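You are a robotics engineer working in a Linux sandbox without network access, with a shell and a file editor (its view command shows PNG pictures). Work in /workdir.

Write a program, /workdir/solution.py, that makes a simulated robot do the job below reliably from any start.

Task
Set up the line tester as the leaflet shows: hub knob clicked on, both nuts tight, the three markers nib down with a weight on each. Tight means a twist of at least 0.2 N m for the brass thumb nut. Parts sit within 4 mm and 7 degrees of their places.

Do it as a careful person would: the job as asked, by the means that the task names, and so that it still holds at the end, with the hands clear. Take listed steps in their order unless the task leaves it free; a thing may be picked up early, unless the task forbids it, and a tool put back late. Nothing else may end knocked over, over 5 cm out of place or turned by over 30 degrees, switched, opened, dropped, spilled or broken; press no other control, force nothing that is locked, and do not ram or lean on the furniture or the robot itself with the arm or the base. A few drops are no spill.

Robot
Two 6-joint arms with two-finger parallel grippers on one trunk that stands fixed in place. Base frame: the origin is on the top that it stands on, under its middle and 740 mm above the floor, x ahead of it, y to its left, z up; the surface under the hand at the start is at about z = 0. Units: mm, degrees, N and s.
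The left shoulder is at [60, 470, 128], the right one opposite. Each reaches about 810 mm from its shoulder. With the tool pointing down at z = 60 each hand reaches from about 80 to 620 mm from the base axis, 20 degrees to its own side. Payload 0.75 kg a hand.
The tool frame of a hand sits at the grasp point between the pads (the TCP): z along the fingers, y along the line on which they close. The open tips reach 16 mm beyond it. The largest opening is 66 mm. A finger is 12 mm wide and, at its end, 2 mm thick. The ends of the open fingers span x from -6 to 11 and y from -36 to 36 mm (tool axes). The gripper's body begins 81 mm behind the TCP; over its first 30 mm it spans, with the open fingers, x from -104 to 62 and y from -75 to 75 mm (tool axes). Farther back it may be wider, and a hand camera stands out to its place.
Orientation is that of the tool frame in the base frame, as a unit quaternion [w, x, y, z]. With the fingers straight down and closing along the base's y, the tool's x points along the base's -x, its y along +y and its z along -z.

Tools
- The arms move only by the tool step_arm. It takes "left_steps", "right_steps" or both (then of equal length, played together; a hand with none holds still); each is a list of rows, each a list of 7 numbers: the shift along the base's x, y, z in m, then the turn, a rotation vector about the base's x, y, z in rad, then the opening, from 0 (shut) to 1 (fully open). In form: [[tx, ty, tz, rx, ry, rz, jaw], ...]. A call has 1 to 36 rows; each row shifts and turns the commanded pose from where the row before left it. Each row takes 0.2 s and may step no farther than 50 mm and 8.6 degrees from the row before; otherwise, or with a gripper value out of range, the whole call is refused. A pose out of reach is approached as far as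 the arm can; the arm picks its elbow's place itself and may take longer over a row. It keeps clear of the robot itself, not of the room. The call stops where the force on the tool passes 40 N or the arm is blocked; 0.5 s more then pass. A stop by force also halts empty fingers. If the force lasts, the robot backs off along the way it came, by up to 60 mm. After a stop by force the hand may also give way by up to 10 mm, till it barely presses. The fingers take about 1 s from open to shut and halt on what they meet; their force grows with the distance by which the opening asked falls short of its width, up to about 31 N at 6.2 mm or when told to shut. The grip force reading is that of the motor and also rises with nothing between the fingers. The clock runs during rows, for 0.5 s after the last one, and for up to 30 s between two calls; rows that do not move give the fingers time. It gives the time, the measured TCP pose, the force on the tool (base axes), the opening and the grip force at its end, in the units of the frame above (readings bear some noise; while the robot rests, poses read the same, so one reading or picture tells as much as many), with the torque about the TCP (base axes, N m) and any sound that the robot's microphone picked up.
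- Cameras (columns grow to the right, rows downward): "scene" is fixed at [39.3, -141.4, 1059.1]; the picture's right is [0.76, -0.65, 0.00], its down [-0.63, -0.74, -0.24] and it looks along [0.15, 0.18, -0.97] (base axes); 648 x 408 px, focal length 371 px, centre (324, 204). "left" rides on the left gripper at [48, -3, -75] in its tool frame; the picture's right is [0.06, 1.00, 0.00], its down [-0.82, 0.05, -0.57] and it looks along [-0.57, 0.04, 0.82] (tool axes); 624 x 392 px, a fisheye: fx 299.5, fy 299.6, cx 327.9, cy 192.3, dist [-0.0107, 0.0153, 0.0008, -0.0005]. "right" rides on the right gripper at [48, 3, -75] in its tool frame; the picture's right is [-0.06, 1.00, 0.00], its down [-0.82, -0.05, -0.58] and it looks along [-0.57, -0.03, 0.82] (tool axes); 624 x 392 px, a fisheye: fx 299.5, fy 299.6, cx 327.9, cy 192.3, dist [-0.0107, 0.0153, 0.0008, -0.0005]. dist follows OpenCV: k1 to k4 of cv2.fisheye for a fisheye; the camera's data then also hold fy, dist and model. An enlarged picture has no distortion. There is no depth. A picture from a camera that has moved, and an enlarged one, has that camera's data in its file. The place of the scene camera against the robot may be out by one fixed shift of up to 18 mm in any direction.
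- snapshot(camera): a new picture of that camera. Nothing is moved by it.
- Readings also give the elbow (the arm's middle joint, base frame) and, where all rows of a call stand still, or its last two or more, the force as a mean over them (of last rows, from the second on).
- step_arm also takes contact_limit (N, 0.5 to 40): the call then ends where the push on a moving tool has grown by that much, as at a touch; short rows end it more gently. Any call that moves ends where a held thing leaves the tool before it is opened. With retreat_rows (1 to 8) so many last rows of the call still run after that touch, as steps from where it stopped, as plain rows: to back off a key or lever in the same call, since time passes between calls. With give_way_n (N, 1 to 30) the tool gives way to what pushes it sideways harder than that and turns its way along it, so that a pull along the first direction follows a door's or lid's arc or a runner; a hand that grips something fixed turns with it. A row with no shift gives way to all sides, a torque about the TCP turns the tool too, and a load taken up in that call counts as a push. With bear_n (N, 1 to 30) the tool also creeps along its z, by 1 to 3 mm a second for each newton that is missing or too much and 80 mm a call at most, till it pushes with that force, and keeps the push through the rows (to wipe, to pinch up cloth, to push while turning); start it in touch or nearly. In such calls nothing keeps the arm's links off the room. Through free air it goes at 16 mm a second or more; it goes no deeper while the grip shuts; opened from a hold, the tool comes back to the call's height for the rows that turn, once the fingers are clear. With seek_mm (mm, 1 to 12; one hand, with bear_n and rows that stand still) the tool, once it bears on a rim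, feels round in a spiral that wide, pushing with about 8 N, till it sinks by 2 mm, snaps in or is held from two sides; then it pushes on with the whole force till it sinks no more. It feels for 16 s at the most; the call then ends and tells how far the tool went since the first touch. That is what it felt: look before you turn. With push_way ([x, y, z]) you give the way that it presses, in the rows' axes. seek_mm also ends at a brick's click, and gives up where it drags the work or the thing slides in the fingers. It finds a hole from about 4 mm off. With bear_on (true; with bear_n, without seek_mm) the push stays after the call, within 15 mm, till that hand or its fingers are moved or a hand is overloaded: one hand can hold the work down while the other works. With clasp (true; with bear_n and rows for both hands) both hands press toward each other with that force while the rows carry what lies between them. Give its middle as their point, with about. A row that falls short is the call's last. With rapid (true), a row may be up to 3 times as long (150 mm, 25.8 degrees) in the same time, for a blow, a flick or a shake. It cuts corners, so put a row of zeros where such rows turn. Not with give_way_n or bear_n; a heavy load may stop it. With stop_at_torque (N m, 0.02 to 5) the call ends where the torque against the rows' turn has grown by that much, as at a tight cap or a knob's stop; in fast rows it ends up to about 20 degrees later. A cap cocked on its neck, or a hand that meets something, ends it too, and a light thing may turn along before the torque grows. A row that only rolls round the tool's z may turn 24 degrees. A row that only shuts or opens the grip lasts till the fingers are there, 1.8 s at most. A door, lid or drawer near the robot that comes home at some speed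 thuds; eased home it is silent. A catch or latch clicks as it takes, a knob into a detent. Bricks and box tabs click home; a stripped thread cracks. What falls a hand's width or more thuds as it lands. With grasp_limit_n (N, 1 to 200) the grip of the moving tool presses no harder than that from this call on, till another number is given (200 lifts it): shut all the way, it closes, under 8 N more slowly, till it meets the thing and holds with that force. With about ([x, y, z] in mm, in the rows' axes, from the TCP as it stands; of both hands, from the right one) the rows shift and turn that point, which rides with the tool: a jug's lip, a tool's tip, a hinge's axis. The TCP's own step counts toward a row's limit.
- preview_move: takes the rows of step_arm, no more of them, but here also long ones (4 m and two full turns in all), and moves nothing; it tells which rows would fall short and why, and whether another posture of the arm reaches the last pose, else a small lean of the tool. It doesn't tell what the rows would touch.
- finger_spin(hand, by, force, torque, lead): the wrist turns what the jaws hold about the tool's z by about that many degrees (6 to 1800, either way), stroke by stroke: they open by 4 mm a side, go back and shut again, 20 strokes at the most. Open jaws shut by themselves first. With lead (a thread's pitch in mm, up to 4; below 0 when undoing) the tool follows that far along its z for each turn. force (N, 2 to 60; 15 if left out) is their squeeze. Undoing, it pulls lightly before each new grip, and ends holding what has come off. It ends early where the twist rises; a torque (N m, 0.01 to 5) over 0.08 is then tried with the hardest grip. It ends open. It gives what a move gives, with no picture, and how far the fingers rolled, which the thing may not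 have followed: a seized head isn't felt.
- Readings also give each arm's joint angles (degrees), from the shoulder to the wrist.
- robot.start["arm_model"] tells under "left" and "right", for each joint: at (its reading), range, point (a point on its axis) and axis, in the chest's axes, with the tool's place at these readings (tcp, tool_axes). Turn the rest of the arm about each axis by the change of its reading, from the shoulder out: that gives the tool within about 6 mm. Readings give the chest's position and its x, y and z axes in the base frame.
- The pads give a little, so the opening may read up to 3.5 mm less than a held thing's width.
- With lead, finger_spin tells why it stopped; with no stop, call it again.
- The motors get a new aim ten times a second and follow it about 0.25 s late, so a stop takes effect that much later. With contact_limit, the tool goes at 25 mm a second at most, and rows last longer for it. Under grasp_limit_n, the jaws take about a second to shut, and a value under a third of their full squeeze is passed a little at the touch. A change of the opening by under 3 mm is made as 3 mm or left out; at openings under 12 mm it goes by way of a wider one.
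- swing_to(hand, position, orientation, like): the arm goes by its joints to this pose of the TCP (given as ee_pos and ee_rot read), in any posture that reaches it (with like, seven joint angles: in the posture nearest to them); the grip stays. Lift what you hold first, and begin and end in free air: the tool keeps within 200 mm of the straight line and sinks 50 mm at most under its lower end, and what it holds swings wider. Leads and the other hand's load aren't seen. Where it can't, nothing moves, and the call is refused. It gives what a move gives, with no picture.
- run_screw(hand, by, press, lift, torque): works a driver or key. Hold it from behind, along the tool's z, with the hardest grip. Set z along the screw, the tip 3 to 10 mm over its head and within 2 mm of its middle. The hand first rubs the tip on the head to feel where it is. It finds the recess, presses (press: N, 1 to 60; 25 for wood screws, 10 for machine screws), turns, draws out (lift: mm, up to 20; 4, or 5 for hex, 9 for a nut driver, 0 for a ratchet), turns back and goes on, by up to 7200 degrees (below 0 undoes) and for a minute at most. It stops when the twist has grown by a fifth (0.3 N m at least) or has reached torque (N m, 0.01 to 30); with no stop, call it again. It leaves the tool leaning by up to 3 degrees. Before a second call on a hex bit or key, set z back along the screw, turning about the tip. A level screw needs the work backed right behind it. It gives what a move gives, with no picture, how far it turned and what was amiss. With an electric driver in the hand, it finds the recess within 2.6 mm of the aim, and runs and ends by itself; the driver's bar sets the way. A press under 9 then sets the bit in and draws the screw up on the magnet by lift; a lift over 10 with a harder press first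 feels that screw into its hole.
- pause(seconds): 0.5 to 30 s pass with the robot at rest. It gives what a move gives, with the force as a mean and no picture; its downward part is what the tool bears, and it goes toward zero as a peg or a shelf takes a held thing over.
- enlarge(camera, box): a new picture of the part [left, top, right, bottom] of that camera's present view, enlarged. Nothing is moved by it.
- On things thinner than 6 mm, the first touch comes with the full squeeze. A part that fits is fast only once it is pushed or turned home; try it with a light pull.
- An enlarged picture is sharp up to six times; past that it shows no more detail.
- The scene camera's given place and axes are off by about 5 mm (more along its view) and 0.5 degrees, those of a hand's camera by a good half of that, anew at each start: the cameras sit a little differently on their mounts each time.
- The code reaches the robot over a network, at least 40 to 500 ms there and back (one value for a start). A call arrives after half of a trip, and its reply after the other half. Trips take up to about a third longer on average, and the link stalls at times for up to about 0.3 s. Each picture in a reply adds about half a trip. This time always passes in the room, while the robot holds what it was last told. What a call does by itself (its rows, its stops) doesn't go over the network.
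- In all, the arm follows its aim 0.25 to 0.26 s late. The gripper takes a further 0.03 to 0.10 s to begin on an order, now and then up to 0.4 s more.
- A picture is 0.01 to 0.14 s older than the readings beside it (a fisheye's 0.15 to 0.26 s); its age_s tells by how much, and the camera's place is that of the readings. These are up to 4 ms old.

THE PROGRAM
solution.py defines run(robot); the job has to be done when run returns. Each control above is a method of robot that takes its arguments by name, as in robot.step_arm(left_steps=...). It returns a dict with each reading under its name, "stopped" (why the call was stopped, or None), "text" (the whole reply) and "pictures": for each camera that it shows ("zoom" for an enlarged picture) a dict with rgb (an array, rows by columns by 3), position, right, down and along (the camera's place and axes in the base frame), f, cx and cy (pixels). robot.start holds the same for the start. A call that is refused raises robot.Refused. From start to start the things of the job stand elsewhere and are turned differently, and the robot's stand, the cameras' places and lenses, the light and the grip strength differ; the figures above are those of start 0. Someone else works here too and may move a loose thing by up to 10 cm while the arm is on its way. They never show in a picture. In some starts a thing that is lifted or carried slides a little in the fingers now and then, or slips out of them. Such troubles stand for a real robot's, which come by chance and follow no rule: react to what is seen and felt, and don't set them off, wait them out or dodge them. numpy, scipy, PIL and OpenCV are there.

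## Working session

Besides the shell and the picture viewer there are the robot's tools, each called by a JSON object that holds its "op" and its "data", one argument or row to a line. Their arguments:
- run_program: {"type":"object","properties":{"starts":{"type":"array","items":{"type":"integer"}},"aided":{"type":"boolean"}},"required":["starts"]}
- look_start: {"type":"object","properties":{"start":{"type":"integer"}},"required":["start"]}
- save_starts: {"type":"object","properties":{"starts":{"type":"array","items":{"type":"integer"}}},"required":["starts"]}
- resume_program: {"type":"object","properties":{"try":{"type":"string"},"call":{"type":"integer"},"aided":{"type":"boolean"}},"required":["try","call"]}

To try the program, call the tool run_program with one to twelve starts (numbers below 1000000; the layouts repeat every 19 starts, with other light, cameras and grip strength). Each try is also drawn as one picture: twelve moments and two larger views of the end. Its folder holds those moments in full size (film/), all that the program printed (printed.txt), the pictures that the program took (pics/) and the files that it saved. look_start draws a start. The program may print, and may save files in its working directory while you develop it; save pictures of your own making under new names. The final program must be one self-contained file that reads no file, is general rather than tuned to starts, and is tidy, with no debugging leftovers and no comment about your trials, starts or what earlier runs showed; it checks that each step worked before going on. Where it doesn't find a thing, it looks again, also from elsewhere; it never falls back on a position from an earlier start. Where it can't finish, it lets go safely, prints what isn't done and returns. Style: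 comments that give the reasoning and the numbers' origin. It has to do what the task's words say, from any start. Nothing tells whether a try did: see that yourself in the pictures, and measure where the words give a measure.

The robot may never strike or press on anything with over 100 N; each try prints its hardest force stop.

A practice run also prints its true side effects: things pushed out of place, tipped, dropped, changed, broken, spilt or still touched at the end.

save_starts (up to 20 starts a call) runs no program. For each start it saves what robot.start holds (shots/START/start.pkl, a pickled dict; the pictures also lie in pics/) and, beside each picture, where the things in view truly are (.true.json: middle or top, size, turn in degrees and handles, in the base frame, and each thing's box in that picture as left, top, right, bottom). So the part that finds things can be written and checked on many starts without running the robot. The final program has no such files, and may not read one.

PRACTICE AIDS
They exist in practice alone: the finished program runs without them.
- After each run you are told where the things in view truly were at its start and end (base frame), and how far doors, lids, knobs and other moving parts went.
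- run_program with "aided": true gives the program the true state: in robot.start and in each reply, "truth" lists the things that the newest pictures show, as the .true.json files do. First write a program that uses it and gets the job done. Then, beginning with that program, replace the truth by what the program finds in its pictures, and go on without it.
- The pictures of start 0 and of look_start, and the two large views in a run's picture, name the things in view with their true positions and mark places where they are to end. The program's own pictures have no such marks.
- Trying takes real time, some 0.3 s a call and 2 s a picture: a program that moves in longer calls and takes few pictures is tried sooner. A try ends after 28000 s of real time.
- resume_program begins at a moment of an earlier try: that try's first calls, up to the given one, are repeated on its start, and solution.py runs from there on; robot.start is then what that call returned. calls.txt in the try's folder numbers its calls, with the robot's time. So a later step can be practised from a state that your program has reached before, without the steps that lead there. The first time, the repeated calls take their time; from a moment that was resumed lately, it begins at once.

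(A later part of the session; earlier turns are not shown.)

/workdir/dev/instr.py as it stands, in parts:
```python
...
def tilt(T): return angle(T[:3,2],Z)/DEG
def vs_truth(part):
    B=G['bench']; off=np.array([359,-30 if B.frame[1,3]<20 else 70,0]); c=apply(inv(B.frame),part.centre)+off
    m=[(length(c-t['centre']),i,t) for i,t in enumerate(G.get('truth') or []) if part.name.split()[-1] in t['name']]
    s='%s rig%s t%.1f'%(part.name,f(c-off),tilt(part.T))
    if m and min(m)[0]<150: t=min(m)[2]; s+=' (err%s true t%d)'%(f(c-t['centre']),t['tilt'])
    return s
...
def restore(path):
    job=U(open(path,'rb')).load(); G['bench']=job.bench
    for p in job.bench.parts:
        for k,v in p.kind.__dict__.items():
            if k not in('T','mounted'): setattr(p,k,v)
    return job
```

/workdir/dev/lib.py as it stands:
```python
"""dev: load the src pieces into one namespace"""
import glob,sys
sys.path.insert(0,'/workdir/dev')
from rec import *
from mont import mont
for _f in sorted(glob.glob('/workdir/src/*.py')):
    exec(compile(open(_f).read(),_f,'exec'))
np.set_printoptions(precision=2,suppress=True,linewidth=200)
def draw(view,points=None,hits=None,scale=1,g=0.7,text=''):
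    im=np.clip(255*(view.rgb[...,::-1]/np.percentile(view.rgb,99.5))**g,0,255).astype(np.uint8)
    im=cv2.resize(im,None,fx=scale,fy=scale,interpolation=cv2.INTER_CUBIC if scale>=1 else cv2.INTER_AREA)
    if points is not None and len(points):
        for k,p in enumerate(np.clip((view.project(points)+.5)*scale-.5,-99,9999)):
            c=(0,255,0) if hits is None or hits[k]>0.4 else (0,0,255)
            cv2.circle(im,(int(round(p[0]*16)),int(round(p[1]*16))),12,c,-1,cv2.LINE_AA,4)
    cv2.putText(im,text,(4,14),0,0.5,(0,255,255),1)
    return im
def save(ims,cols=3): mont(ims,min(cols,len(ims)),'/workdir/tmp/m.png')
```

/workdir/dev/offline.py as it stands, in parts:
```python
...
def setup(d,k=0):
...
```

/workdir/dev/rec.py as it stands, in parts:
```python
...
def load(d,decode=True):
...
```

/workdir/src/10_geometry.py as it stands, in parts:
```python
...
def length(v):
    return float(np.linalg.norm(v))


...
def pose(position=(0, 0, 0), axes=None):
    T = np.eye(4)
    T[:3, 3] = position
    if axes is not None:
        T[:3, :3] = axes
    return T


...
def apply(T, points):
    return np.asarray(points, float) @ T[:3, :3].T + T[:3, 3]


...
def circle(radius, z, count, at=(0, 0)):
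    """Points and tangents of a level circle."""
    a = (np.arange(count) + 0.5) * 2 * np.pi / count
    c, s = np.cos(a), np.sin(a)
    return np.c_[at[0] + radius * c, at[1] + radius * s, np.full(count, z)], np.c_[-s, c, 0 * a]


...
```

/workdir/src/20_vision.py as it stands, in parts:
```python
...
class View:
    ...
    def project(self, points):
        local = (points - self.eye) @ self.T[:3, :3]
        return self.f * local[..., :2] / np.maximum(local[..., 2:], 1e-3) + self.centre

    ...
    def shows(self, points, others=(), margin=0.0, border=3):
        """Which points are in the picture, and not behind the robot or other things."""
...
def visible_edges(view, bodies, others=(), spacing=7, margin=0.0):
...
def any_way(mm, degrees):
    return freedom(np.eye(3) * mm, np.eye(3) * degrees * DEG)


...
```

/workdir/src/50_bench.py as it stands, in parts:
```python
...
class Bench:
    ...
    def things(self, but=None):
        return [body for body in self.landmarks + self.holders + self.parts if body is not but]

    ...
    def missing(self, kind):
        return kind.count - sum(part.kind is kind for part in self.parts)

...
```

{"op": "run_program", "data": {
  "starts": [0,1,2,3,4,7,8,9,10,11,12,13],
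  "aided": true
}}

```text
start 0: the program ran to its end; ended at 94 s after 53 calls; force stops 0; side effects: none; picture: runs/010_start0/film.png
truly, at the start (base frame, mm): bearing ring middle [334.0, -381.0, 13.0], turned -11.0 degrees; black turntable middle [401.0, 240.0, 24.0], turned -90.0 degrees; round test card middle [409.0, -300.0, 40.0], turned -90.0 degrees; spacer sleeve middle [273.0, 135.0, 38.0], turned 64.0 degrees; spacer sleeve middle [396.0, -194.0, 38.0], turned -177.0 degrees; yellow bridge middle [209.0, -30.0, 25.0], turned -90.0 degrees; guide bush middle [265.0, -323.0, 23.0], turned 3.0 degrees; black sample marker middle [268.0, 245.0, 82.0], turned -90.0 degrees; steel weight middle [203.0, 284.0, 20.0], turned -105.0 degrees; guide bush middle [302.0, -216.0, 23.0], turned 174.0 degrees; blue sample marker middle [268.0, 186.0, 82.0], turned -90.0 degrees; steel weight middle [151.0, 343.0, 12.0], turned -88.0 degrees; guide bush middle [242.0, -267.0, 23.0], turned -123.0 degrees; red sample marker middle [268.0, 305.0, 82.0], turned -90.0 degrees; steel weight middle [260.0, 362.0, 13.0], turned 178.0 degrees; red hub knob middle [224.0, -372.0, 21.0], turned -117.0 degrees
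truly, at the end (base frame, mm): bearing ring middle [334.0, -381.0, 13.0], turned -11.0 degrees; black turntable middle [401.0, 240.0, 24.0], turned -90.0 degrees; round test card middle [409.0, -300.0, 40.0], turned -90.0 degrees; spacer sleeve middle [273.0, 135.0, 38.0], turned 64.0 degrees; spacer sleeve middle [396.0, -194.0, 38.0], turned -177.0 degrees; yellow bridge middle [209.0, -30.0, 25.0], turned -90.0 degrees; guide bush middle [265.0, -323.0, 23.0], turned 3.0 degrees; black sample marker middle [268.0, 245.0, 82.0], turned -90.0 degrees; steel weight middle [203.0, 284.0, 20.0], turned -105.0 degrees; guide bush middle [302.0, -216.0, 23.0], turned 174.0 degrees; blue sample marker middle [268.0, 186.0, 82.0], turned -90.0 degrees; steel weight middle [151.0, 343.0, 12.0], turned -88.0 degrees; guide bush middle [242.0, -267.0, 23.0], turned -123.0 degrees; red sample marker middle [268.0, 305.0, 82.0], turned -90.0 degrees; steel weight middle [260.0, 362.0, 13.0], turned 178.0 degrees; red hub knob middle [224.0, -372.0, 21.0], turned -117.0 degrees

start 1: the program ran to its end; ended at 84 s after 53 calls; force stops 0; side effects: none; picture: runs/010_start1/film.png
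truly, at the start (base frame, mm): bearing ring middle [320.0, -419.0, 10.0], turned -15.0 degrees; black turntable middle [401.0, 240.0, 24.0], turned -90.0 degrees; round test card middle [409.0, -300.0, 40.0], turned -90.0 degrees; spacer sleeve middle [487.0, -32.0, 38.0], turned -162.0 degrees; spacer sleeve middle [273.0, -235.0, 38.0], turned 14.0 degrees; yellow bridge middle [209.0, -30.0, 25.0], turned -90.0 degrees; guide bush middle [244.0, -323.0, 23.0], turned -161.0 degrees; black sample marker middle [268.0, 245.0, 82.0], turned -90.0 degrees; steel weight middle [396.0, 396.0, 11.0], turned 49.0 degrees; guide bush middle [187.0, -228.0, 23.0], turned -15.0 degrees; blue sample marker middle [268.0, 186.0, 82.0], turned -90.0 degrees; steel weight middle [201.0, 144.0, 20.0], turned -164.0 degrees; guide bush middle [418.0, -397.0, 23.0], turned 171.0 degrees; red sample marker middle [268.0, 305.0, 82.0], turned -90.0 degrees; steel weight middle [213.0, 291.0, 20.0], turned -134.0 degrees; red hub knob middle [227.0, -401.0, 21.0], turned 144.0 degrees
truly, at the end (base frame, mm): bearing ring middle [320.0, -419.0, 10.0], turned -15.0 degrees; black turntable middle [401.0, 240.0, 24.0], turned -90.0 degrees; round test card middle [409.0, -300.0, 40.0], turned -90.0 degrees; spacer sleeve middle [487.0, -32.0, 38.0], turned -162.0 degrees; spacer sleeve middle [273.0, -235.0, 38.0], turned 14.0 degrees; yellow bridge middle [209.0, -30.0, 25.0], turned -90.0 degrees; guide bush middle [244.0, -323.0, 23.0], turned -161.0 degrees; black sample marker middle [268.0, 245.0, 82.0], turned -90.0 degrees; steel weight middle [396.0, 396.0, 11.0], turned 49.0 degrees; guide bush middle [187.0, -228.0, 23.0], turned -15.0 degrees; blue sample marker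 middle [268.0, 186.0, 82.0], turned -90.0 degrees; steel weight middle [201.0, 144.0, 20.0], turned -164.0 degrees; guide bush middle [418.0, -397.0, 23.0], turned 171.0 degrees; red sample marker middle [268.0, 305.0, 82.0], turned -90.0 degrees; steel weight middle [213.0, 291.0, 20.0], turned -134.0 degrees; red hub knob middle [227.0, -401.0, 21.0], turned 144.0 degrees

start 2: the program ran to its end; ended at 91 s after 50 calls; force stops 0; side effects: none; picture: runs/010_start2/film.png
truly, at the start (base frame, mm): bearing ring middle [268.0, -309.0, 13.0], turned 71.0 degrees; black turntable middle [401.0, 240.0, 24.0], turned -90.0 degrees; round test card middle [409.0, -300.0, 40.0], turned -90.0 degrees; spacer sleeve middle [371.0, -439.0, 10.0], turned -2.0 degrees; spacer sleeve middle [301.0, -228.0, 38.0], turned -77.0 degrees; yellow bridge middle [209.0, -30.0, 25.0], turned -90.0 degrees; guide bush middle [362.0, -213.0, 23.0], turned 3.0 degrees; black sample marker middle [268.0, 245.0, 82.0], turned -90.0 degrees; steel weight middle [245.0, 343.0, 20.0], turned 123.0 degrees; guide bush middle [257.0, -390.0, 23.0], turned 84.0 degrees; blue sample marker middle [268.0, 185.0, 82.0], turned -90.0 degrees; steel weight middle [210.0, 198.0, 20.0], turned -154.0 degrees; guide bush middle [103.0, -222.0, 14.0], turned -95.0 degrees; red sample marker middle [268.0, 305.0, 82.0], turned -90.0 degrees; steel weight middle [179.0, 368.0, 12.0], turned -155.0 degrees; red hub knob middle [214.0, -375.0, 21.0], turned -90.0 degrees
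truly, at the end (base frame, mm): bearing ring middle [268.0, -309.0, 13.0], turned 71.0 degrees; black turntable middle [401.0, 240.0, 24.0], turned -90.0 degrees; round test card middle [409.0, -300.0, 40.0], turned -90.0 degrees; spacer sleeve middle [371.0, -439.0, 10.0], turned -2.0 degrees; spacer sleeve middle [301.0, -228.0, 38.0], turned -77.0 degrees; yellow bridge middle [209.0, -30.0, 25.0], turned -90.0 degrees; guide bush middle [362.0, -213.0, 23.0], turned 3.0 degrees; black sample marker middle [268.0, 245.0, 82.0], turned -90.0 degrees; steel weight middle [245.0, 343.0, 20.0], turned 123.0 degrees; guide bush middle [257.0, -390.0, 23.0], turned 84.0 degrees; blue sample marker middle [268.0, 185.0, 82.0], turned -90.0 degrees; steel weight middle [210.0, 198.0, 20.0], turned -154.0 degrees; guide bush middle [103.0, -222.0, 14.0], turned -95.0 degrees; red sample marker middle [268.0, 305.0, 82.0], turned -90.0 degrees; steel weight middle [179.0, 368.0, 12.0], turned -155.0 degrees; red hub knob middle [214.0, -375.0, 21.0], turned -90.0 degrees

start 3: the program ran to its end; ended at 92 s after 50 calls; force stops 0; side effects: none; picture: runs/010_start3/film.png
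truly, at the start (base frame, mm): bearing ring middle [508.0, -143.0, 10.0], turned -84.0 degrees; black turntable middle [401.0, 240.0, 24.0], turned -90.0 degrees; round test card middle [409.0, -300.0, 40.0], turned -90.0 degrees; spacer sleeve middle [279.0, -205.0, 38.0], turned -90.0 degrees; spacer sleeve middle [230.0, -442.0, 10.0], turned -175.0 degrees; yellow bridge middle [209.0, -30.0, 25.0], turned -90.0 degrees; guide bush middle [570.0, -222.0, 14.0], turned 78.0 degrees; black sample marker middle [268.0, 245.0, 82.0], turned -90.0 degrees; steel weight middle [274.0, 346.0, 20.0], turned 116.0 degrees; guide bush middle [214.0, -262.0, 23.0], turned -90.0 degrees; blue sample marker middle [268.0, 185.0, 82.0], turned -90.0 degrees; steel weight middle [207.0, 374.0, 12.0], turned -6.0 degrees; guide bush middle [224.0, -313.0, 23.0], turned -63.0 degrees; red sample marker middle [268.0, 305.0, 82.0], turned -90.0 degrees; steel weight middle [216.0, 218.0, 20.0], turned -107.0 degrees; red hub knob middle [283.0, -379.0, 21.0], turned 146.0 degrees
truly, at the end (base frame, mm): bearing ring middle [508.0, -143.0, 10.0], turned -84.0 degrees; black turntable middle [401.0, 240.0, 24.0], turned -90.0 degrees; round test card middle [409.0, -300.0, 40.0], turned -90.0 degrees; spacer sleeve middle [279.0, -205.0, 38.0], turned -90.0 degrees; spacer sleeve middle [230.0, -442.0, 10.0], turned -175.0 degrees; yellow bridge middle [209.0, -30.0, 25.0], turned -90.0 degrees; guide bush middle [570.0, -222.0, 14.0], turned 78.0 degrees; black sample marker middle [268.0, 245.0, 82.0], turned -90.0 degrees; steel weight middle [274.0, 346.0, 20.0], turned 116.0 degrees; guide bush middle [214.0, -262.0, 23.0], turned -90.0 degrees; blue sample marker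 middle [268.0, 185.0, 82.0], turned -90.0 degrees; steel weight middle [207.0, 374.0, 12.0], turned -6.0 degrees; guide bush middle [224.0, -313.0, 23.0], turned -63.0 degrees; red sample marker middle [268.0, 305.0, 82.0], turned -90.0 degrees; steel weight middle [216.0, 218.0, 20.0], turned -107.0 degrees; red hub knob middle [283.0, -379.0, 21.0], turned 146.0 degrees

start 4: the program ran to its end; ended at 100 s after 54 calls; force stops 0; side effects: none; picture: runs/010_start4/film.png
truly, at the start (base frame, mm): bearing ring middle [324.0, -126.0, 13.0], turned 124.0 degrees; black turntable middle [398.0, 427.0, 24.0], turned 169.0 degrees; round test card middle [409.0, -200.0, 40.0], turned -90.0 degrees; spacer sleeve middle [292.0, 228.0, 38.0], turned -5.0 degrees; spacer sleeve middle [448.0, -91.0, 38.0], turned 150.0 degrees; yellow bridge middle [209.0, 70.0, 25.0], turned -90.0 degrees; guide bush middle [199.0, -226.0, 23.0], turned 124.0 degrees; black sample marker middle [268.0, 345.0, 82.0], turned -90.0 degrees; steel weight middle [199.0, 416.0, 20.0], turned 77.0 degrees; guide bush middle [216.0, -130.0, 23.0], turned 22.0 degrees; blue sample marker middle [268.0, 286.0, 82.0], turned -90.0 degrees; steel weight middle [204.0, 277.0, 20.0], turned 98.0 degrees; guide bush middle [300.0, -380.0, 14.0], turned 124.0 degrees; red sample marker middle [268.0, 405.0, 82.0], turned -90.0 degrees; steel weight middle [313.0, 270.0, 20.0], turned 17.0 degrees; red hub knob middle [196.0, -288.0, 21.0], turned -122.0 degrees
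truly, at the end (base frame, mm): bearing ring middle [324.0, -126.0, 13.0], turned 124.0 degrees; black turntable middle [398.0, 427.0, 24.0], turned 169.0 degrees; round test card middle [409.0, -200.0, 40.0], turned -90.0 degrees; spacer sleeve middle [292.0, 228.0, 38.0], turned -5.0 degrees; spacer sleeve middle [448.0, -91.0, 38.0], turned 150.0 degrees; yellow bridge middle [209.0, 70.0, 25.0], turned -90.0 degrees; guide bush middle [199.0, -226.0, 23.0], turned 124.0 degrees; black sample marker middle [268.0, 345.0, 82.0], turned -90.0 degrees; steel weight middle [199.0, 416.0, 20.0], turned 77.0 degrees; guide bush middle [216.0, -130.0, 23.0], turned 22.0 degrees; blue sample marker middle [268.0, 286.0, 82.0], turned -90.0 degrees; steel weight middle [204.0, 277.0, 20.0], turned 98.0 degrees; guide bush middle [300.0, -380.0, 14.0], turned 124.0 degrees; red sample marker middle [268.0, 405.0, 82.0], turned -90.0 degrees; steel weight middle [313.0, 270.0, 20.0], turned 17.0 degrees; red hub knob middle [196.0, -288.0, 21.0], turned -122.0 degrees

start 7: the program ran to its end; ended at 87 s after 53 calls; force stops 0; side effects: none; picture: runs/010_start7/film.png
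truly, at the start (base frame, mm): 
truly, at the end (base frame, mm):

start 8: the program ran to its end; ended at 92 s after 53 calls; force stops 0; side effects: none; picture: runs/010_start8/film.png
truly, at the start (base frame, mm): bearing ring middle [503.0, -127.0, 11.0], turned -85.0 degrees; black turntable middle [401.0, 340.0, 24.0], turned -90.0 degrees; round test card middle [409.0, -200.0, 40.0], turned -90.0 degrees; spacer sleeve middle [336.0, -94.0, 38.0], turned -175.0 degrees; spacer sleeve middle [266.0, -256.0, 38.0], turned -112.0 degrees; yellow bridge middle [209.0, 70.0, 25.0], turned -90.0 degrees; guide bush middle [216.0, -222.0, 23.0], turned -77.0 degrees; black sample marker middle [268.0, 345.0, 82.0], turned -90.0 degrees; steel weight middle [199.0, 319.0, 20.0], turned -8.0 degrees; guide bush middle [216.0, -140.0, 23.0], turned 71.0 degrees; blue sample marker middle [268.0, 286.0, 82.0], turned -90.0 degrees; steel weight middle [357.0, 476.0, 12.0], turned 175.0 degrees; guide bush middle [344.0, -361.0, 14.0], turned -106.0 degrees; red sample marker middle [268.0, 405.0, 82.0], turned -90.0 degrees; steel weight middle [200.0, 477.0, 12.0], turned 170.0 degrees; red hub knob middle [214.0, -275.0, 21.0], turned -90.0 degrees
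truly, at the end (base frame, mm): bearing ring middle [503.0, -127.0, 11.0], turned -85.0 degrees; black turntable middle [401.0, 340.0, 24.0], turned -90.0 degrees; round test card middle [409.0, -200.0, 40.0], turned -90.0 degrees; spacer sleeve middle [336.0, -94.0, 38.0], turned -175.0 degrees; spacer sleeve middle [266.0, -256.0, 38.0], turned -112.0 degrees; yellow bridge middle [209.0, 70.0, 25.0], turned -90.0 degrees; guide bush middle [216.0, -222.0, 23.0], turned -77.0 degrees; black sample marker middle [268.0, 345.0, 82.0], turned -90.0 degrees; steel weight middle [199.0, 319.0, 20.0], turned -8.0 degrees; guide bush middle [216.0, -140.0, 23.0], turned 71.0 degrees; blue sample marker middle [268.0, 286.0, 82.0], turned -90.0 degrees; steel weight middle [357.0, 476.0, 12.0], turned 175.0 degrees; guide bush middle [344.0, -361.0, 14.0], turned -106.0 degrees; red sample marker middle [268.0, 405.0, 82.0], turned -90.0 degrees; steel weight middle [200.0, 477.0, 12.0], turned 170.0 degrees; red hub knob middle [214.0, -275.0, 21.0], turned -90.0 degrees

start 9: the program ran to its end; ended at 85 s after 52 calls; force stops 0; side effects: none; picture: runs/010_start9/film.png
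truly, at the start (base frame, mm): bearing ring middle [338.0, -123.0, 13.0], turned -131.0 degrees; black turntable middle [401.0, 340.0, 24.0], turned -90.0 degrees; round test card middle [409.0, -200.0, 40.0], turned -90.0 degrees; spacer sleeve middle [285.0, -97.0, 38.0], turned -37.0 degrees; spacer sleeve middle [537.0, -61.0, 10.0], turned -79.0 degrees; yellow bridge middle [209.0, 70.0, 25.0], turned -90.0 degrees; guide bush middle [476.0, -118.0, 23.0], turned -56.0 degrees; black sample marker middle [268.0, 345.0, 82.0], turned -90.0 degrees; steel weight middle [231.0, 391.0, 20.0], turned 88.0 degrees; guide bush middle [214.0, -162.0, 23.0], turned -90.0 degrees; blue sample marker middle [268.0, 286.0, 82.0], turned -90.0 degrees; steel weight middle [215.0, 444.0, 20.0], turned 31.0 degrees; guide bush middle [190.0, -307.0, 23.0], turned 50.0 degrees; red sample marker middle [268.0, 405.0, 82.0], turned -90.0 degrees; steel weight middle [231.0, 336.0, 20.0], turned -71.0 degrees; red hub knob middle [412.0, -341.0, 14.0], turned -12.0 degrees
truly, at the end (base frame, mm): bearing ring middle [338.0, -123.0, 13.0], turned -131.0 degrees; black turntable middle [401.0, 340.0, 24.0], turned -90.0 degrees; round test card middle [409.0, -200.0, 40.0], turned -90.0 degrees; spacer sleeve middle [285.0, -97.0, 38.0], turned -37.0 degrees; spacer sleeve middle [537.0, -61.0, 10.0], turned -79.0 degrees; yellow bridge middle [209.0, 70.0, 25.0], turned -90.0 degrees; guide bush middle [476.0, -118.0, 23.0], turned -56.0 degrees; black sample marker middle [268.0, 345.0, 82.0], turned -90.0 degrees; steel weight middle [231.0, 391.0, 20.0], turned 88.0 degrees; guide bush middle [214.0, -162.0, 23.0], turned -90.0 degrees; blue sample marker middle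 [268.0, 286.0, 82.0], turned -90.0 degrees; steel weight middle [215.0, 444.0, 20.0], turned 31.0 degrees; guide bush middle [190.0, -307.0, 23.0], turned 50.0 degrees; red sample marker middle [268.0, 405.0, 82.0], turned -90.0 degrees; steel weight middle [231.0, 336.0, 20.0], turned -71.0 degrees; red hub knob middle [412.0, -341.0, 14.0], turned -12.0 degrees

start 10: the program ran to its end; ended at 83 s after 51 calls; force stops 0; side effects: none; picture: runs/010_start10/film.png
truly, at the start (base frame, mm): bearing ring middle [315.0, -414.0, 11.0], turned 74.0 degrees; black turntable middle [412.0, 326.0, 24.0], turned -180.0 degrees; round test card middle [409.0, -300.0, 40.0], turned -90.0 degrees; spacer sleeve middle [265.0, -393.0, 38.0], turned -71.0 degrees; spacer sleeve middle [218.0, -331.0, 38.0], turned 31.0 degrees; yellow bridge middle [209.0, -30.0, 25.0], turned -90.0 degrees; guide bush middle [109.0, -223.0, 14.0], turned 71.0 degrees; black sample marker middle [268.0, 245.0, 82.0], turned -90.0 degrees; steel weight middle [170.0, 358.0, 15.0], turned 109.0 degrees; guide bush middle [482.0, -209.0, 23.0], turned 172.0 degrees; blue sample marker middle [268.0, 186.0, 82.0], turned -90.0 degrees; steel weight middle [369.0, 147.0, 20.0], turned -38.0 degrees; guide bush middle [232.0, -278.0, 23.0], turned -112.0 degrees; red sample marker middle [268.0, 305.0, 82.0], turned -90.0 degrees; steel weight middle [483.0, 105.0, 20.0], turned 179.0 degrees; red hub knob middle [381.0, -393.0, 21.0], turned 142.0 degrees
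truly, at the end (base frame, mm): bearing ring middle [315.0, -414.0, 11.0], turned 74.0 degrees; black turntable middle [412.0, 326.0, 24.0], turned -180.0 degrees; round test card middle [409.0, -300.0, 40.0], turned -90.0 degrees; spacer sleeve middle [265.0, -393.0, 38.0], turned -71.0 degrees; spacer sleeve middle [218.0, -331.0, 38.0], turned 31.0 degrees; yellow bridge middle [209.0, -30.0, 25.0], turned -90.0 degrees; guide bush middle [109.0, -223.0, 14.0], turned 71.0 degrees; black sample marker middle [268.0, 245.0, 82.0], turned -90.0 degrees; steel weight middle [170.0, 358.0, 15.0], turned 109.0 degrees; guide bush middle [482.0, -209.0, 23.0], turned 172.0 degrees; blue sample marker middle [268.0, 186.0, 82.0], turned -90.0 degrees; steel weight middle [369.0, 147.0, 20.0], turned -38.0 degrees; guide bush middle [232.0, -278.0, 23.0], turned -112.0 degrees; red sample marker middle [268.0, 305.0, 82.0], turned -90.0 degrees; steel weight middle [483.0, 105.0, 20.0], turned 179.0 degrees; red hub knob middle [381.0, -393.0, 21.0], turned 142.0 degrees

start 11: the program ran to its end; ended at 91 s after 54 calls; force stops 0; side effects: none; picture: runs/010_start11/film.png
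truly, at the start (base frame, mm): bearing ring middle [276.0, -249.0, 13.0], turned 41.0 degrees; black turntable middle [401.0, 240.0, 24.0], turned -90.0 degrees; round test card middle [409.0, -300.0, 40.0], turned -90.0 degrees; spacer sleeve middle [496.0, 6.0, 38.0], turned -54.0 degrees; spacer sleeve middle [281.0, -202.0, 38.0], turned -76.0 degrees; yellow bridge middle [209.0, -30.0, 25.0], turned -90.0 degrees; guide bush middle [404.0, -201.0, 23.0], turned -92.0 degrees; black sample marker middle [268.0, 245.0, 82.0], turned -90.0 degrees; steel weight middle [213.0, 272.0, 20.0], turned -143.0 degrees; guide bush middle [222.0, -347.0, 23.0], turned -24.0 degrees; blue sample marker middle [268.0, 185.0, 82.0], turned -90.0 degrees; steel weight middle [270.0, 377.0, 12.0], turned -175.0 degrees; guide bush middle [333.0, -202.0, 23.0], turned 24.0 degrees; red sample marker middle [268.0, 305.0, 82.0], turned -90.0 degrees; steel weight middle [336.0, 373.0, 12.0], turned -176.0 degrees; red hub knob middle [374.0, -390.0, 21.0], turned -7.0 degrees
truly, at the end (base frame, mm): bearing ring middle [276.0, -249.0, 13.0], turned 41.0 degrees; black turntable middle [401.0, 240.0, 24.0], turned -90.0 degrees; round test card middle [409.0, -300.0, 40.0], turned -90.0 degrees; spacer sleeve middle [496.0, 6.0, 38.0], turned -54.0 degrees; spacer sleeve middle [281.0, -202.0, 38.0], turned -76.0 degrees; yellow bridge middle [209.0, -30.0, 25.0], turned -90.0 degrees; guide bush middle [404.0, -201.0, 23.0], turned -92.0 degrees; black sample marker middle [268.0, 245.0, 82.0], turned -90.0 degrees; steel weight middle [213.0, 272.0, 20.0], turned -143.0 degrees; guide bush middle [222.0, -347.0, 23.0], turned -24.0 degrees; blue sample marker middle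 [268.0, 185.0, 82.0], turned -90.0 degrees; steel weight middle [270.0, 377.0, 12.0], turned -175.0 degrees; guide bush middle [333.0, -202.0, 23.0], turned 24.0 degrees; red sample marker middle [268.0, 305.0, 82.0], turned -90.0 degrees; steel weight middle [336.0, 373.0, 12.0], turned -176.0 degrees; red hub knob middle [374.0, -390.0, 21.0], turned -7.0 degrees

start 12: the program ran to its end; ended at 95 s after 51 calls; force stops 0; side effects: none; picture: runs/010_start12/film.png
truly, at the start (base frame, mm): bearing ring middle [174.0, -217.0, 11.0], turned -69.0 degrees; black turntable middle [407.0, 255.0, 24.0], turned 171.0 degrees; round test card middle [409.0, -300.0, 40.0], turned -90.0 degrees; spacer sleeve middle [224.0, -423.0, 29.0], turned -152.0 degrees; spacer sleeve middle [325.0, -440.0, 10.0], turned -1.0 degrees; yellow bridge middle [209.0, -30.0, 25.0], turned -90.0 degrees; guide bush middle [334.0, -207.0, 23.0], turned 89.0 degrees; black sample marker middle [268.0, 245.0, 82.0], turned -90.0 degrees; steel weight middle [207.0, 322.0, 20.0], turned -177.0 degrees; guide bush middle [285.0, -218.0, 23.0], turned 3.0 degrees; blue sample marker middle [268.0, 186.0, 82.0], turned -90.0 degrees; steel weight middle [214.0, 184.0, 20.0], turned 82.0 degrees; guide bush middle [187.0, -334.0, 23.0], turned -83.0 degrees; red sample marker middle [268.0, 305.0, 82.0], turned -90.0 degrees; steel weight middle [277.0, 148.0, 20.0], turned -6.0 degrees; red hub knob middle [296.0, -277.0, 21.0], turned 162.0 degrees
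truly, at the end (base frame, mm): bearing ring middle [174.0, -217.0, 11.0], turned -69.0 degrees; black turntable middle [407.0, 255.0, 24.0], turned 171.0 degrees; round test card middle [409.0, -300.0, 40.0], turned -90.0 degrees; spacer sleeve middle [224.0, -423.0, 29.0], turned -152.0 degrees; spacer sleeve middle [325.0, -440.0, 10.0], turned -1.0 degrees; yellow bridge middle [209.0, -30.0, 25.0], turned -90.0 degrees; guide bush middle [334.0, -207.0, 23.0], turned 89.0 degrees; black sample marker middle [268.0, 245.0, 82.0], turned -90.0 degrees; steel weight middle [207.0, 322.0, 20.0], turned -177.0 degrees; guide bush middle [285.0, -218.0, 23.0], turned 3.0 degrees; blue sample marker middle [268.0, 186.0, 82.0], turned -90.0 degrees; steel weight middle [214.0, 184.0, 20.0], turned 82.0 degrees; guide bush middle [187.0, -334.0, 23.0], turned -83.0 degrees; red sample marker middle [268.0, 305.0, 82.0], turned -90.0 degrees; steel weight middle [277.0, 148.0, 20.0], turned -6.0 degrees; red hub knob middle [296.0, -277.0, 21.0], turned 162.0 degrees

start 13: the program ran to its end; ended at 93 s after 51 calls; force stops 0; side effects: none; picture: runs/010_start13/film.png
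truly, at the start (base frame, mm): bearing ring middle [420.0, -399.0, 13.0], turned 133.0 degrees; black turntable middle [398.0, 265.0, 24.0], turned -173.0 degrees; round test card middle [409.0, -300.0, 40.0], turned -90.0 degrees; spacer sleeve middle [280.0, -423.0, 29.0], turned 79.0 degrees; spacer sleeve middle [291.0, -197.0, 38.0], turned 92.0 degrees; yellow bridge middle [209.0, -30.0, 25.0], turned -90.0 degrees; guide bush middle [211.0, -405.0, 23.0], turned -179.0 degrees; black sample marker middle [268.0, 245.0, 82.0], turned -90.0 degrees; steel weight middle [211.0, 305.0, 20.0], turned -90.0 degrees; guide bush middle [203.0, -202.0, 23.0], turned 61.0 degrees; blue sample marker middle [268.0, 185.0, 82.0], turned -90.0 degrees; steel weight middle [211.0, 245.0, 20.0], turned -90.0 degrees; guide bush middle [324.0, -367.0, 23.0], turned -25.0 degrees; red sample marker middle [268.0, 305.0, 82.0], turned -90.0 degrees; steel weight middle [211.0, 185.0, 20.0], turned -90.0 degrees; red hub knob middle [261.0, -338.0, 21.0], turned 21.0 degrees
truly, at the end (base frame, mm): bearing ring middle [420.0, -399.0, 13.0], turned 133.0 degrees; black turntable middle [398.0, 265.0, 24.0], turned -173.0 degrees; round test card middle [409.0, -300.0, 40.0], turned -90.0 degrees; spacer sleeve middle [280.0, -423.0, 29.0], turned 79.0 degrees; spacer sleeve middle [291.0, -197.0, 38.0], turned 92.0 degrees; yellow bridge middle [209.0, -30.0, 25.0], turned -90.0 degrees; guide bush middle [211.0, -405.0, 23.0], turned -179.0 degrees; black sample marker middle [268.0, 245.0, 82.0], turned -90.0 degrees; steel weight middle [211.0, 305.0, 20.0], turned -90.0 degrees; guide bush middle [203.0, -202.0, 23.0], turned 61.0 degrees; blue sample marker middle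 [268.0, 185.0, 82.0], turned -90.0 degrees; steel weight middle [211.0, 245.0, 20.0], turned -90.0 degrees; guide bush middle [324.0, -367.0, 23.0], turned -25.0 degrees; red sample marker middle [268.0, 305.0, 82.0], turned -90.0 degrees; steel weight middle [211.0, 185.0, 20.0], turned -90.0 degrees; red hub knob middle [261.0, -338.0, 21.0], turned 21.0 degrees
```

```bash
cd /workdir; for d in runs/010_start*; do echo $d $(stat -c '%w' $d/trace.txt | cut -c12-19) $(tail -1 $d/trace.txt); done
cat > dev/cks.py <<'E'
"""cks.py RUNDIR... : compare survey checkpoint with truth"""
import sys; sys.path.insert(0,'/workdir/dev')
from instr import *
for d in sys.argv[1:]:
    job=restore(d+'/ck_a.pkl'); B=job.bench; off=np.array([359,-30 if B.frame[1,3]<20 else 70,0])
    tru={}
    for e in load(d,False):
        if e[0]!='note' and isinstance(e[2],dict):
            for t in e[2].get('truth') or []: tru[(t['name'],tuple(np.round(np.array(t['centre'])/8)))]=t
    G['truth']=list(tru.values()); out=[]
    for p in B.parts:
        c=apply(inv(B.frame),p.centre)+off
        m=[(length(c-t['centre']),i,t) for i,t in enumerate(G['truth']) if p.name.split()[-1] in t['name']]
        if not m or min(m)[0]>2 or tilt(p.T)>3 or min(m)[2]['tilt']>3: out.append(vs_truth(p))
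    print(d[-7:],len(B.parts),[k.name for k in FLAT+SMALL if B.missing(k)],'; '.join(out) if tru else [ (p.name,round(tilt(p.T))) for p in B.parts if tilt(p.T)>3])
E
python dev/cks.py runs/010_start*
```

```text
runs/010_start0 08:58:51 53 181 mem 416.772 cpu 29.624374285
runs/010_start1 08:59:07 53 207 mem 404.836 cpu 33.892511031
runs/010_start10 08:58:37 51 138 mem 407.0 cpu 29.671846832
runs/010_start11 08:59:16 54 203 mem 412.004 cpu 34.955698063
runs/010_start12 08:58:38 51 165 mem 407.248 cpu 29.274556315
runs/010_start13 08:59:15 51 200 mem 385.936 cpu 32.773065394
runs/010_start2 08:59:15 50 199 mem 384.84 cpu 31.754790894
runs/010_start3 08:59:14 50 200 mem 382.82 cpu 32.325738697
runs/010_start4 08:59:09 54 204 mem 413.636 cpu 30.573582189
runs/010_start7 08:58:49 53 196 mem 416.796 cpu 33.538742739
runs/010_start8 08:59:08 53 207 mem 405.052 cpu 32.755909404
runs/010_start9 08:59:10 52 209 mem 404.98 cpu 33.472391188
_start0 18 [] nut rig[119.2 -165.1 16.2] t0.0; blue marker rig[-90.6 215.4 81.6] t0.8 (err[0.4 -0.6 -0.4] true t179); black marker rig[-90.9 275.5 81.9] t0.6 (err[0.1 0.5 -0.1] true t179); red marker rig[-90.7 335.5 81.6] t0.7 (err[0.3 0.5 -0.4] true t179); nut rig[-155.0 260.1 16.6] t0.0; weight rig[-207.3 373.8 11.9] t90.0 (err[0.7 0.8 -0.1] true t90); weight rig[-97.4 392.0 12.9] t12.7 (err[1.6 0.0 -0.1] true t90)
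_start1 17 ['weight'] bush rig[59.8 -367.3 21.0] t0.0 (err[0.8 -0.3 -2.0] true t0); nut rig[-28.1 -181.1 16.2] t0.0; blue marker rig[-90.9 214.9 81.6] t0.7 (err[0.1 -1.1 -0.4] true t179); bearing ring rig[-38.8 -389.3 7.2] t24.5 (err[0.2 -0.3 -2.8] true t23); black marker rig[-90.9 275.3 81.8] t0.5 (err[0.1 0.3 -0.2] true t179); red marker rig[-90.8 335.4 81.8] t0.7 (err[0.2 0.4 -0.2] true t179); nut rig[-100.5 373.0 16.0] t0.0
start10 18 [] nut rig[6.1 -163.0 16.5] t0.0; nut rig[17.3 225.8 16.1] t0.0; bush rig[-250.2 -192.1 14.1] t180.0 (err[-0.2 0.9 0.1] true t180); blue marker rig[-90.5 215.2 81.6] t0.9 (err[0.5 -0.8 -0.4] true t179); bearing ring rig[-43.7 -384.7 11.8] t31.7 (err[0.3 -0.7 0.8] true t31); black marker rig[-90.8 275.3 82.4] t0.8 (err[0.2 0.3 0.4] true t179); red marker rig[-90.4 335.1 81.5] t0.8 (err[0.6 0.1 -0.5] true t179); weight rig[-192.9 391.0 9.7] t0.0 (err[-3.9 3.0 -5.3] true t24)
start11 16 ['weight'] red marker rig[-91.1 335.5 81.9] t0.5 (err[-0.1 0.5 -0.1] true t179); blue marker rig[-90.7 215.0 81.7] t0.7 (err[0.3 0.0 -0.3] true t179); black marker rig[-90.8 275.4 82.0] t0.6 (err[0.2 0.4 -0.0] true t179); nut rig[-76.7 171.8 16.3] t0.0; nut rig[133.2 -319.4 16.2] t0.0; weight rig[-150.0 74.6 40.1] t180.0
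start12 18 [] bearing ring rig[-184.7 -187.2 11.7] t32.1 (err[0.3 -0.2 0.7] true t29); nut rig[97.3 -185.2 16.0] t0.0; blue marker rig[-90.7 215.2 81.4] t1.2 (err[0.3 -0.8 -0.6] true t179); sleeve rig[-33.6 -410.6 9.5] t90.1 (err[0.4 -0.6 -0.5] true t90); nut rig[-147.8 276.4 15.0] t0.0; black marker rig[-91.0 275.8 80.9] t1.3 (err[-0.0 0.8 -1.1] true t179); red marker rig[-91.4 335.8 80.7] t1.1 (err[-0.4 0.8 -1.3] true t179)
start13 16 ['weight'] blue marker rig[-90.6 215.1 81.5] t0.8 (err[0.4 0.1 -0.5] true t179); red marker rig[-90.4 335.0 82.1] t0.9 (err[0.6 0.0 0.1] true t179); nut rig[-96.0 -214.0 16.2] t0.0; nut rig[-147.6 164.9 16.8] t0.0; black marker rig[-90.7 275.2 81.9] t0.8 (err[0.3 0.2 -0.1] true t179)
_start2 15 ['weight'] bush rig[-256.1 -191.7 13.6] t180.0 (err[-0.1 0.3 -0.4] true t180); blue marker rig[-90.6 215.1 81.6] t0.8 (err[0.4 0.1 -0.4] true t179); nut rig[-31.9 -378.5 15.8] t0.0; sleeve rig[11.8 -409.7 10.0] t89.9 (err[-0.2 -0.7 -0.0] true t90); nut rig[-133.6 158.7 16.5] t0.0; black marker rig[-90.8 275.2 81.6] t0.7 (err[0.2 0.2 -0.4] true t179); red marker rig[-90.6 335.2 81.8] t0.7 (err[0.4 0.2 -0.2] true t179)
_start3 15 ['weight'] bush rig[211.1 -192.0 14.2] t180.0 (err[0.1 0.0 0.2] true t180); blue marker rig[-90.8 215.2 82.0] t0.7 (err[0.2 0.2 -0.0] true t179); bearing ring rig[149.6 -113.1 9.5] t22.0 (err[0.6 -0.1 -0.5] true t22); nut rig[-121.8 169.8 16.3] t0.0; nut rig[-19.8 -350.4 15.8] t0.0; black marker rig[-91.0 275.4 82.0] t0.6 (err[-0.0 0.4 0.0] true t179); sleeve rig[-128.8 -411.9 9.8] t89.7 (err[0.2 0.1 -0.2] true t90); red marker rig[-90.7 335.3 82.0] t0.8 (err[0.3 0.3 0.0] true t179)
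_start4 18 [] nut rig[36.3 -171.0 16.2] t0.0; nut rig[-148.0 164.6 16.6] t0.0; bush rig[-59.5 -450.2 14.4] t180.0 (err[-0.5 -0.2 0.4] true t180); black marker rig[-90.8 275.4 82.1] t0.9 (err[0.2 0.4 0.1] true t179); red marker rig[-90.0 335.4 81.6] t1.5 (err[1.0 0.4 -0.4] true t179); blue marker rig[-91.1 215.0 82.7] t0.8 (err[-0.1 -1.0 0.7] true t179)
_start7 16 ['weight'] [('bush', 180), ('weight', 22)]
_start8 16 ['weight'] bush rig[-14.9 -431.4 13.6] t180.0 (err[0.1 -0.4 -0.4] true t180); black marker rig[-90.7 275.5 81.7] t0.8 (err[0.3 0.5 -0.3] true t179); bearing ring rig[144.4 -197.7 11.5] t32.1 (err[0.4 -0.7 0.5] true t31); nut rig[-44.8 -289.3 16.1] t0.0; red marker rig[-91.3 335.6 81.6] t0.1 (err[-0.3 0.6 -0.4] true t179); blue marker rig[-90.9 215.3 81.5] t0.7 (err[0.1 -0.7 -0.5] true t179); nut rig[-92.9 172.0 16.6] t0.0
_start9 17 ['weight'] sleeve rig[177.7 -131.2 11.1] t90.0 (err[-0.3 -0.2 1.1] true t90); red marker rig[-94.4 336.0 86.2] t1.3 (err[-3.4 1.0 4.2] true t179); hub knob rig[52.8 -411.1 13.7] t89.9 (err[-0.2 -0.1 -0.3] true t90); blue marker rig[-90.8 215.2 82.1] t0.9 (err[0.2 -0.8 0.1] true t179); nut rig[-117.8 -287.9 15.5] t0.0; black marker rig[-90.9 275.1 82.7] t0.7 (err[0.1 0.1 0.7] true t179); weight rig[-127.9 318.9 21.0] t0.0 (err[0.1 -2.1 1.0] true t0); nut rig[-85.2 410.6 13.2] t89.9
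```

```bash
cd /workdir && cat dev/offline.py dev/crops.py; free -m | head -2
```

```text
"""offline.py RUNDIR [k]: run find_parts on the k-th logged survey"""
import sys; sys.path.insert(0,'/workdir/dev')
from lib import *
import time,types
def setup(d,k=0):
    L=load(d,False); calls=[e for e in L if e[0]!='note']
    st=dict(calls[0][2]); st['pictures']={c:dec(p) for c,p in st['pictures'].items()}
    B=Bench(types.SimpleNamespace(start=st))
    frame,vs=[e[2] for e in L if e[0]=='note' and e[1]=='survey'][k][:2]
    B.frame=frame; B.landmarks=[BOARD.at(frame),PLATE.at(frame)]; B.holders=[b.at(frame) for b in HOLDERS+KEEP_OFF]
    views=[]; truth={}
    for call,T,scr in vs:
        v=View(dec(calls[call][2]['pictures']['zoom'])); v.T=T; v.screens=[(LINK if abs(sz-LINK.size)<1e-6 else gripper(66)).at(t) for sz,t in scr]; views.append(v)
        for t in calls[call][2].get('truth') or []: truth[(t['name'],tuple(t['centre']))]=t
    return B,views,truth
def report(B,truth,found):
    off=np.array([359,-30 if B.frame[1,3]<20 else 70,0]); used=set(); out=[]; ev={id(p):e for e,p in found}
    for p in B.parts:
        c=apply(inv(B.frame),p.centre)+off; tilt=angle(p.T[:3,2],Z)/DEG
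        m=[(length(c-t['centre']),k) for k,t in truth.items() if p.name.split()[-1] in k[0] and (p.name.split()[-1]!='marker' or p.name.split()[0] in k[0])]
        d,k=min(m) if m else (99,None)
        tt=truth[k]['tilt'] if k else 0
        if 'marker' in p.name: tt=180-tt
        ok=(d<4 or p.kind is NUT and not m) and abs(tt-tilt)<8; used.add(k if d<4 else None)
        out.append('%s:%d'%(p.name.split()[-1][:4],ev[id(p)]) if ok else '\n  BAD %s ev %d %s tilt %d (d %.1f true tilt %d)\n'%(p.name,ev[id(p)],c,tilt,d,tt))
    print(' '.join(out))
    for k in truth:
        if k not in used and any(q.name.split()[-1] in k[0] for q in FLAT+SMALL) and 'stand' not in k[0] and 'block' not in k[0]: print('  MISSED',k,truth[k]['tilt'])
    riv=[]
    for e,p in sorted(found,key=lambda x:-x[0]):
        near=min(B.parts,key=lambda q:length(q.centre-p.centre))
        if near.kind is p.kind and length(near.centre-p.centre)<6 and angle(near.T[:3,2],p.T[:3,2])<.3: continue
        riv.append('%s/t%d:%d%s'%(p.name.split()[-1][:4],angle(p.T[:3,2],Z)/DEG,e,'@%s:%d'%(near.name.split()[-1][:4],ev[id(near)]) if length(near.centre-p.centre)<35 else '@FREE'))
    print('  rivals',' '.join(riv[:7]))
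if __name__=='__main__':
    for d in sys.argv[1:]:
        B,views,truth=setup(d); t0=time.time(); found=B.find_parts(views,FLAT)+B.find_parts(views,SMALL); print(d,len(views),'views %.0fs'%(time.time()-t0),[k.name for k in FLAT+SMALL if B.missing(k)]); report(B,truth,found)
    save([draw(v,visible_edges(v,B.parts,B.holders)[0],scale=.62) for v in views],4)
"""crops.py RUNDIR name[,name] [k]: crops round found parts in each survey view"""
from offline import *
def crops(B,views,parts,n=6):
    ims=[]
    for p in parts:
        row=[]
        for v in views:
            if v.shows(p.centre[None]+15*Z,B.holders,border=10)[0]:
                pts,t=visible_edges(v,[p],B.things(p),5); F=Fit([(v,pts,t)],any_way(.01,.001),p.centre,.8)
                s=3.; im=draw(v,pts,F.hits,scale=s); c=(v.project(p.centre)+.5)*s; row.append(cv2.getRectSubPix(im,(220,220),tuple(map(float,c))))
        ims+=(row+[np.zeros((220,220,3),np.uint8)]*n)[:n]
    save(ims,n)
if __name__=='__main__':
    B,views,truth=setup(sys.argv[1],int(sys.argv[3]) if len(sys.argv)>3 else 0); found=B.find_parts(views,FLAT)+B.find_parts(views,SMALL)
    crops(B,views,[p for p in B.parts if any(n in p.name for n in sys.argv[2].split(','))])
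               total        used        free      shared  buff/cache   available
Mem:            3984         370        3319          13         515        3614
```

```bash
cd /workdir && cat > dev/tcrops.py <<'E'
"""tcrops.py name overlay RUNDIR... : crops round true parts in each survey view"""
from offline import *
ims=[]; n=7
for d in sys.argv[3:]:
    B,views,truth=setup(d); off=np.array([359,-30 if B.frame[1,3]<20 else 70,0]); seen=[]
    for k,t in truth.items():
        c=apply(B.frame,np.array(t['centre'])-off)
        if sys.argv[1] not in k[0] or any(length(c-s)<8 for s in seen): continue
        seen.append(c); row=[]
        for v in views:
            if v.shows(c[None]+10*Z,B.holders,border=10)[0]:
                s=3.0*length(c-v.eye)/v.f; pts=h=None
                if sys.argv[2]=='1' and t['tilt']<3:
                    p=WEIGHT.at(pose(c-11*Z)); pts,tt=visible_edges(v,[p],B.things(p),5); h=Fit([(v,pts,tt)],any_way(.01,.001),p.centre,.8).hits
                im=draw(v,pts,h,scale=s); px=(v.project(c)+.5)*s; im=cv2.getRectSubPix(im,(170,170),tuple(map(float,px))); cv2.putText(im,'%s t%d x%.1f'%(d[-2:],t['tilt'],s),(2,12),0,.4,(0,255,255)); row.append(im)
        ims+=(row+[np.zeros((170,170,3),np.uint8)]*n)[:n]
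save(ims,n)
E
cd dev && python tcrops.py weight 0 ../runs/010_start2 ../runs/010_start13
```

```text
(no output)
```

View /workdir/tmp/m.png

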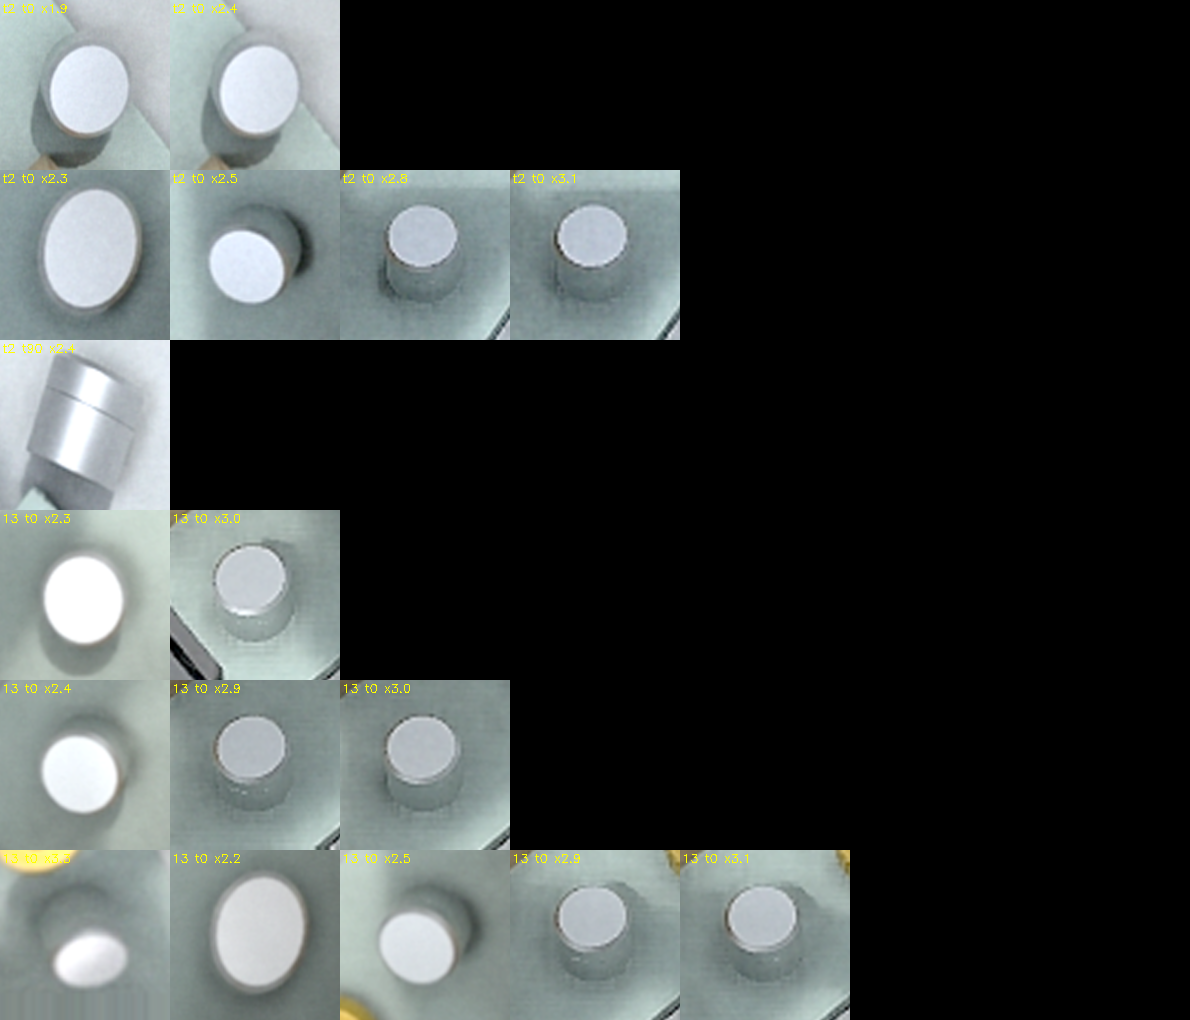

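```bash
cd /workdir/dev && cat > cover.py <<'E'
from offline import *
ims=[]
for d in sys.argv[1:]:
    B,views,truth=setup(d); off=np.array([359,-30 if B.frame[1,3]<20 else 70,0])
    g=np.stack(np.meshgrid(np.arange(300,-340,-6),np.arange(520,-520,-6),[23],indexing='ij'),-1)[:,:,0]; P=apply(B.frame,g.reshape(-1,3))
    eyes={}
    for v in views:
        k=next((k for k in eyes if length(np.array(k)-v.eye)<20),tuple(v.eye)); eyes[k]=eyes.get(k,False)|v.shows(P,B.holders,border=12)
    n=sum(eyes.values()).reshape(g.shape[:2]); im=cv2.resize(np.array([[0,0,160],[0,140,230],[0,200,120],[0,160,0]],np.uint8)[np.minimum(n,3)],None,fx=3,fy=3,interpolation=0)
    px=lambda p:(int((520-p[1])/2),int((300-p[0])/2))
    cv2.rectangle(im,px((140,380)),px((-180,-380)),(255,255,255))
    for k in eyes: cv2.circle(im,px(apply(inv(B.frame),k)),4,(255,0,0),-1)
    cv2.putText(im,d[-7:]+' %d'%len(views),(2,14),0,.5,(255,255,255)); ims.append(im)
save(ims,2)
E
python cover.py ../runs/010_start2 ../runs/010_start8
```

```text
(no output)
```

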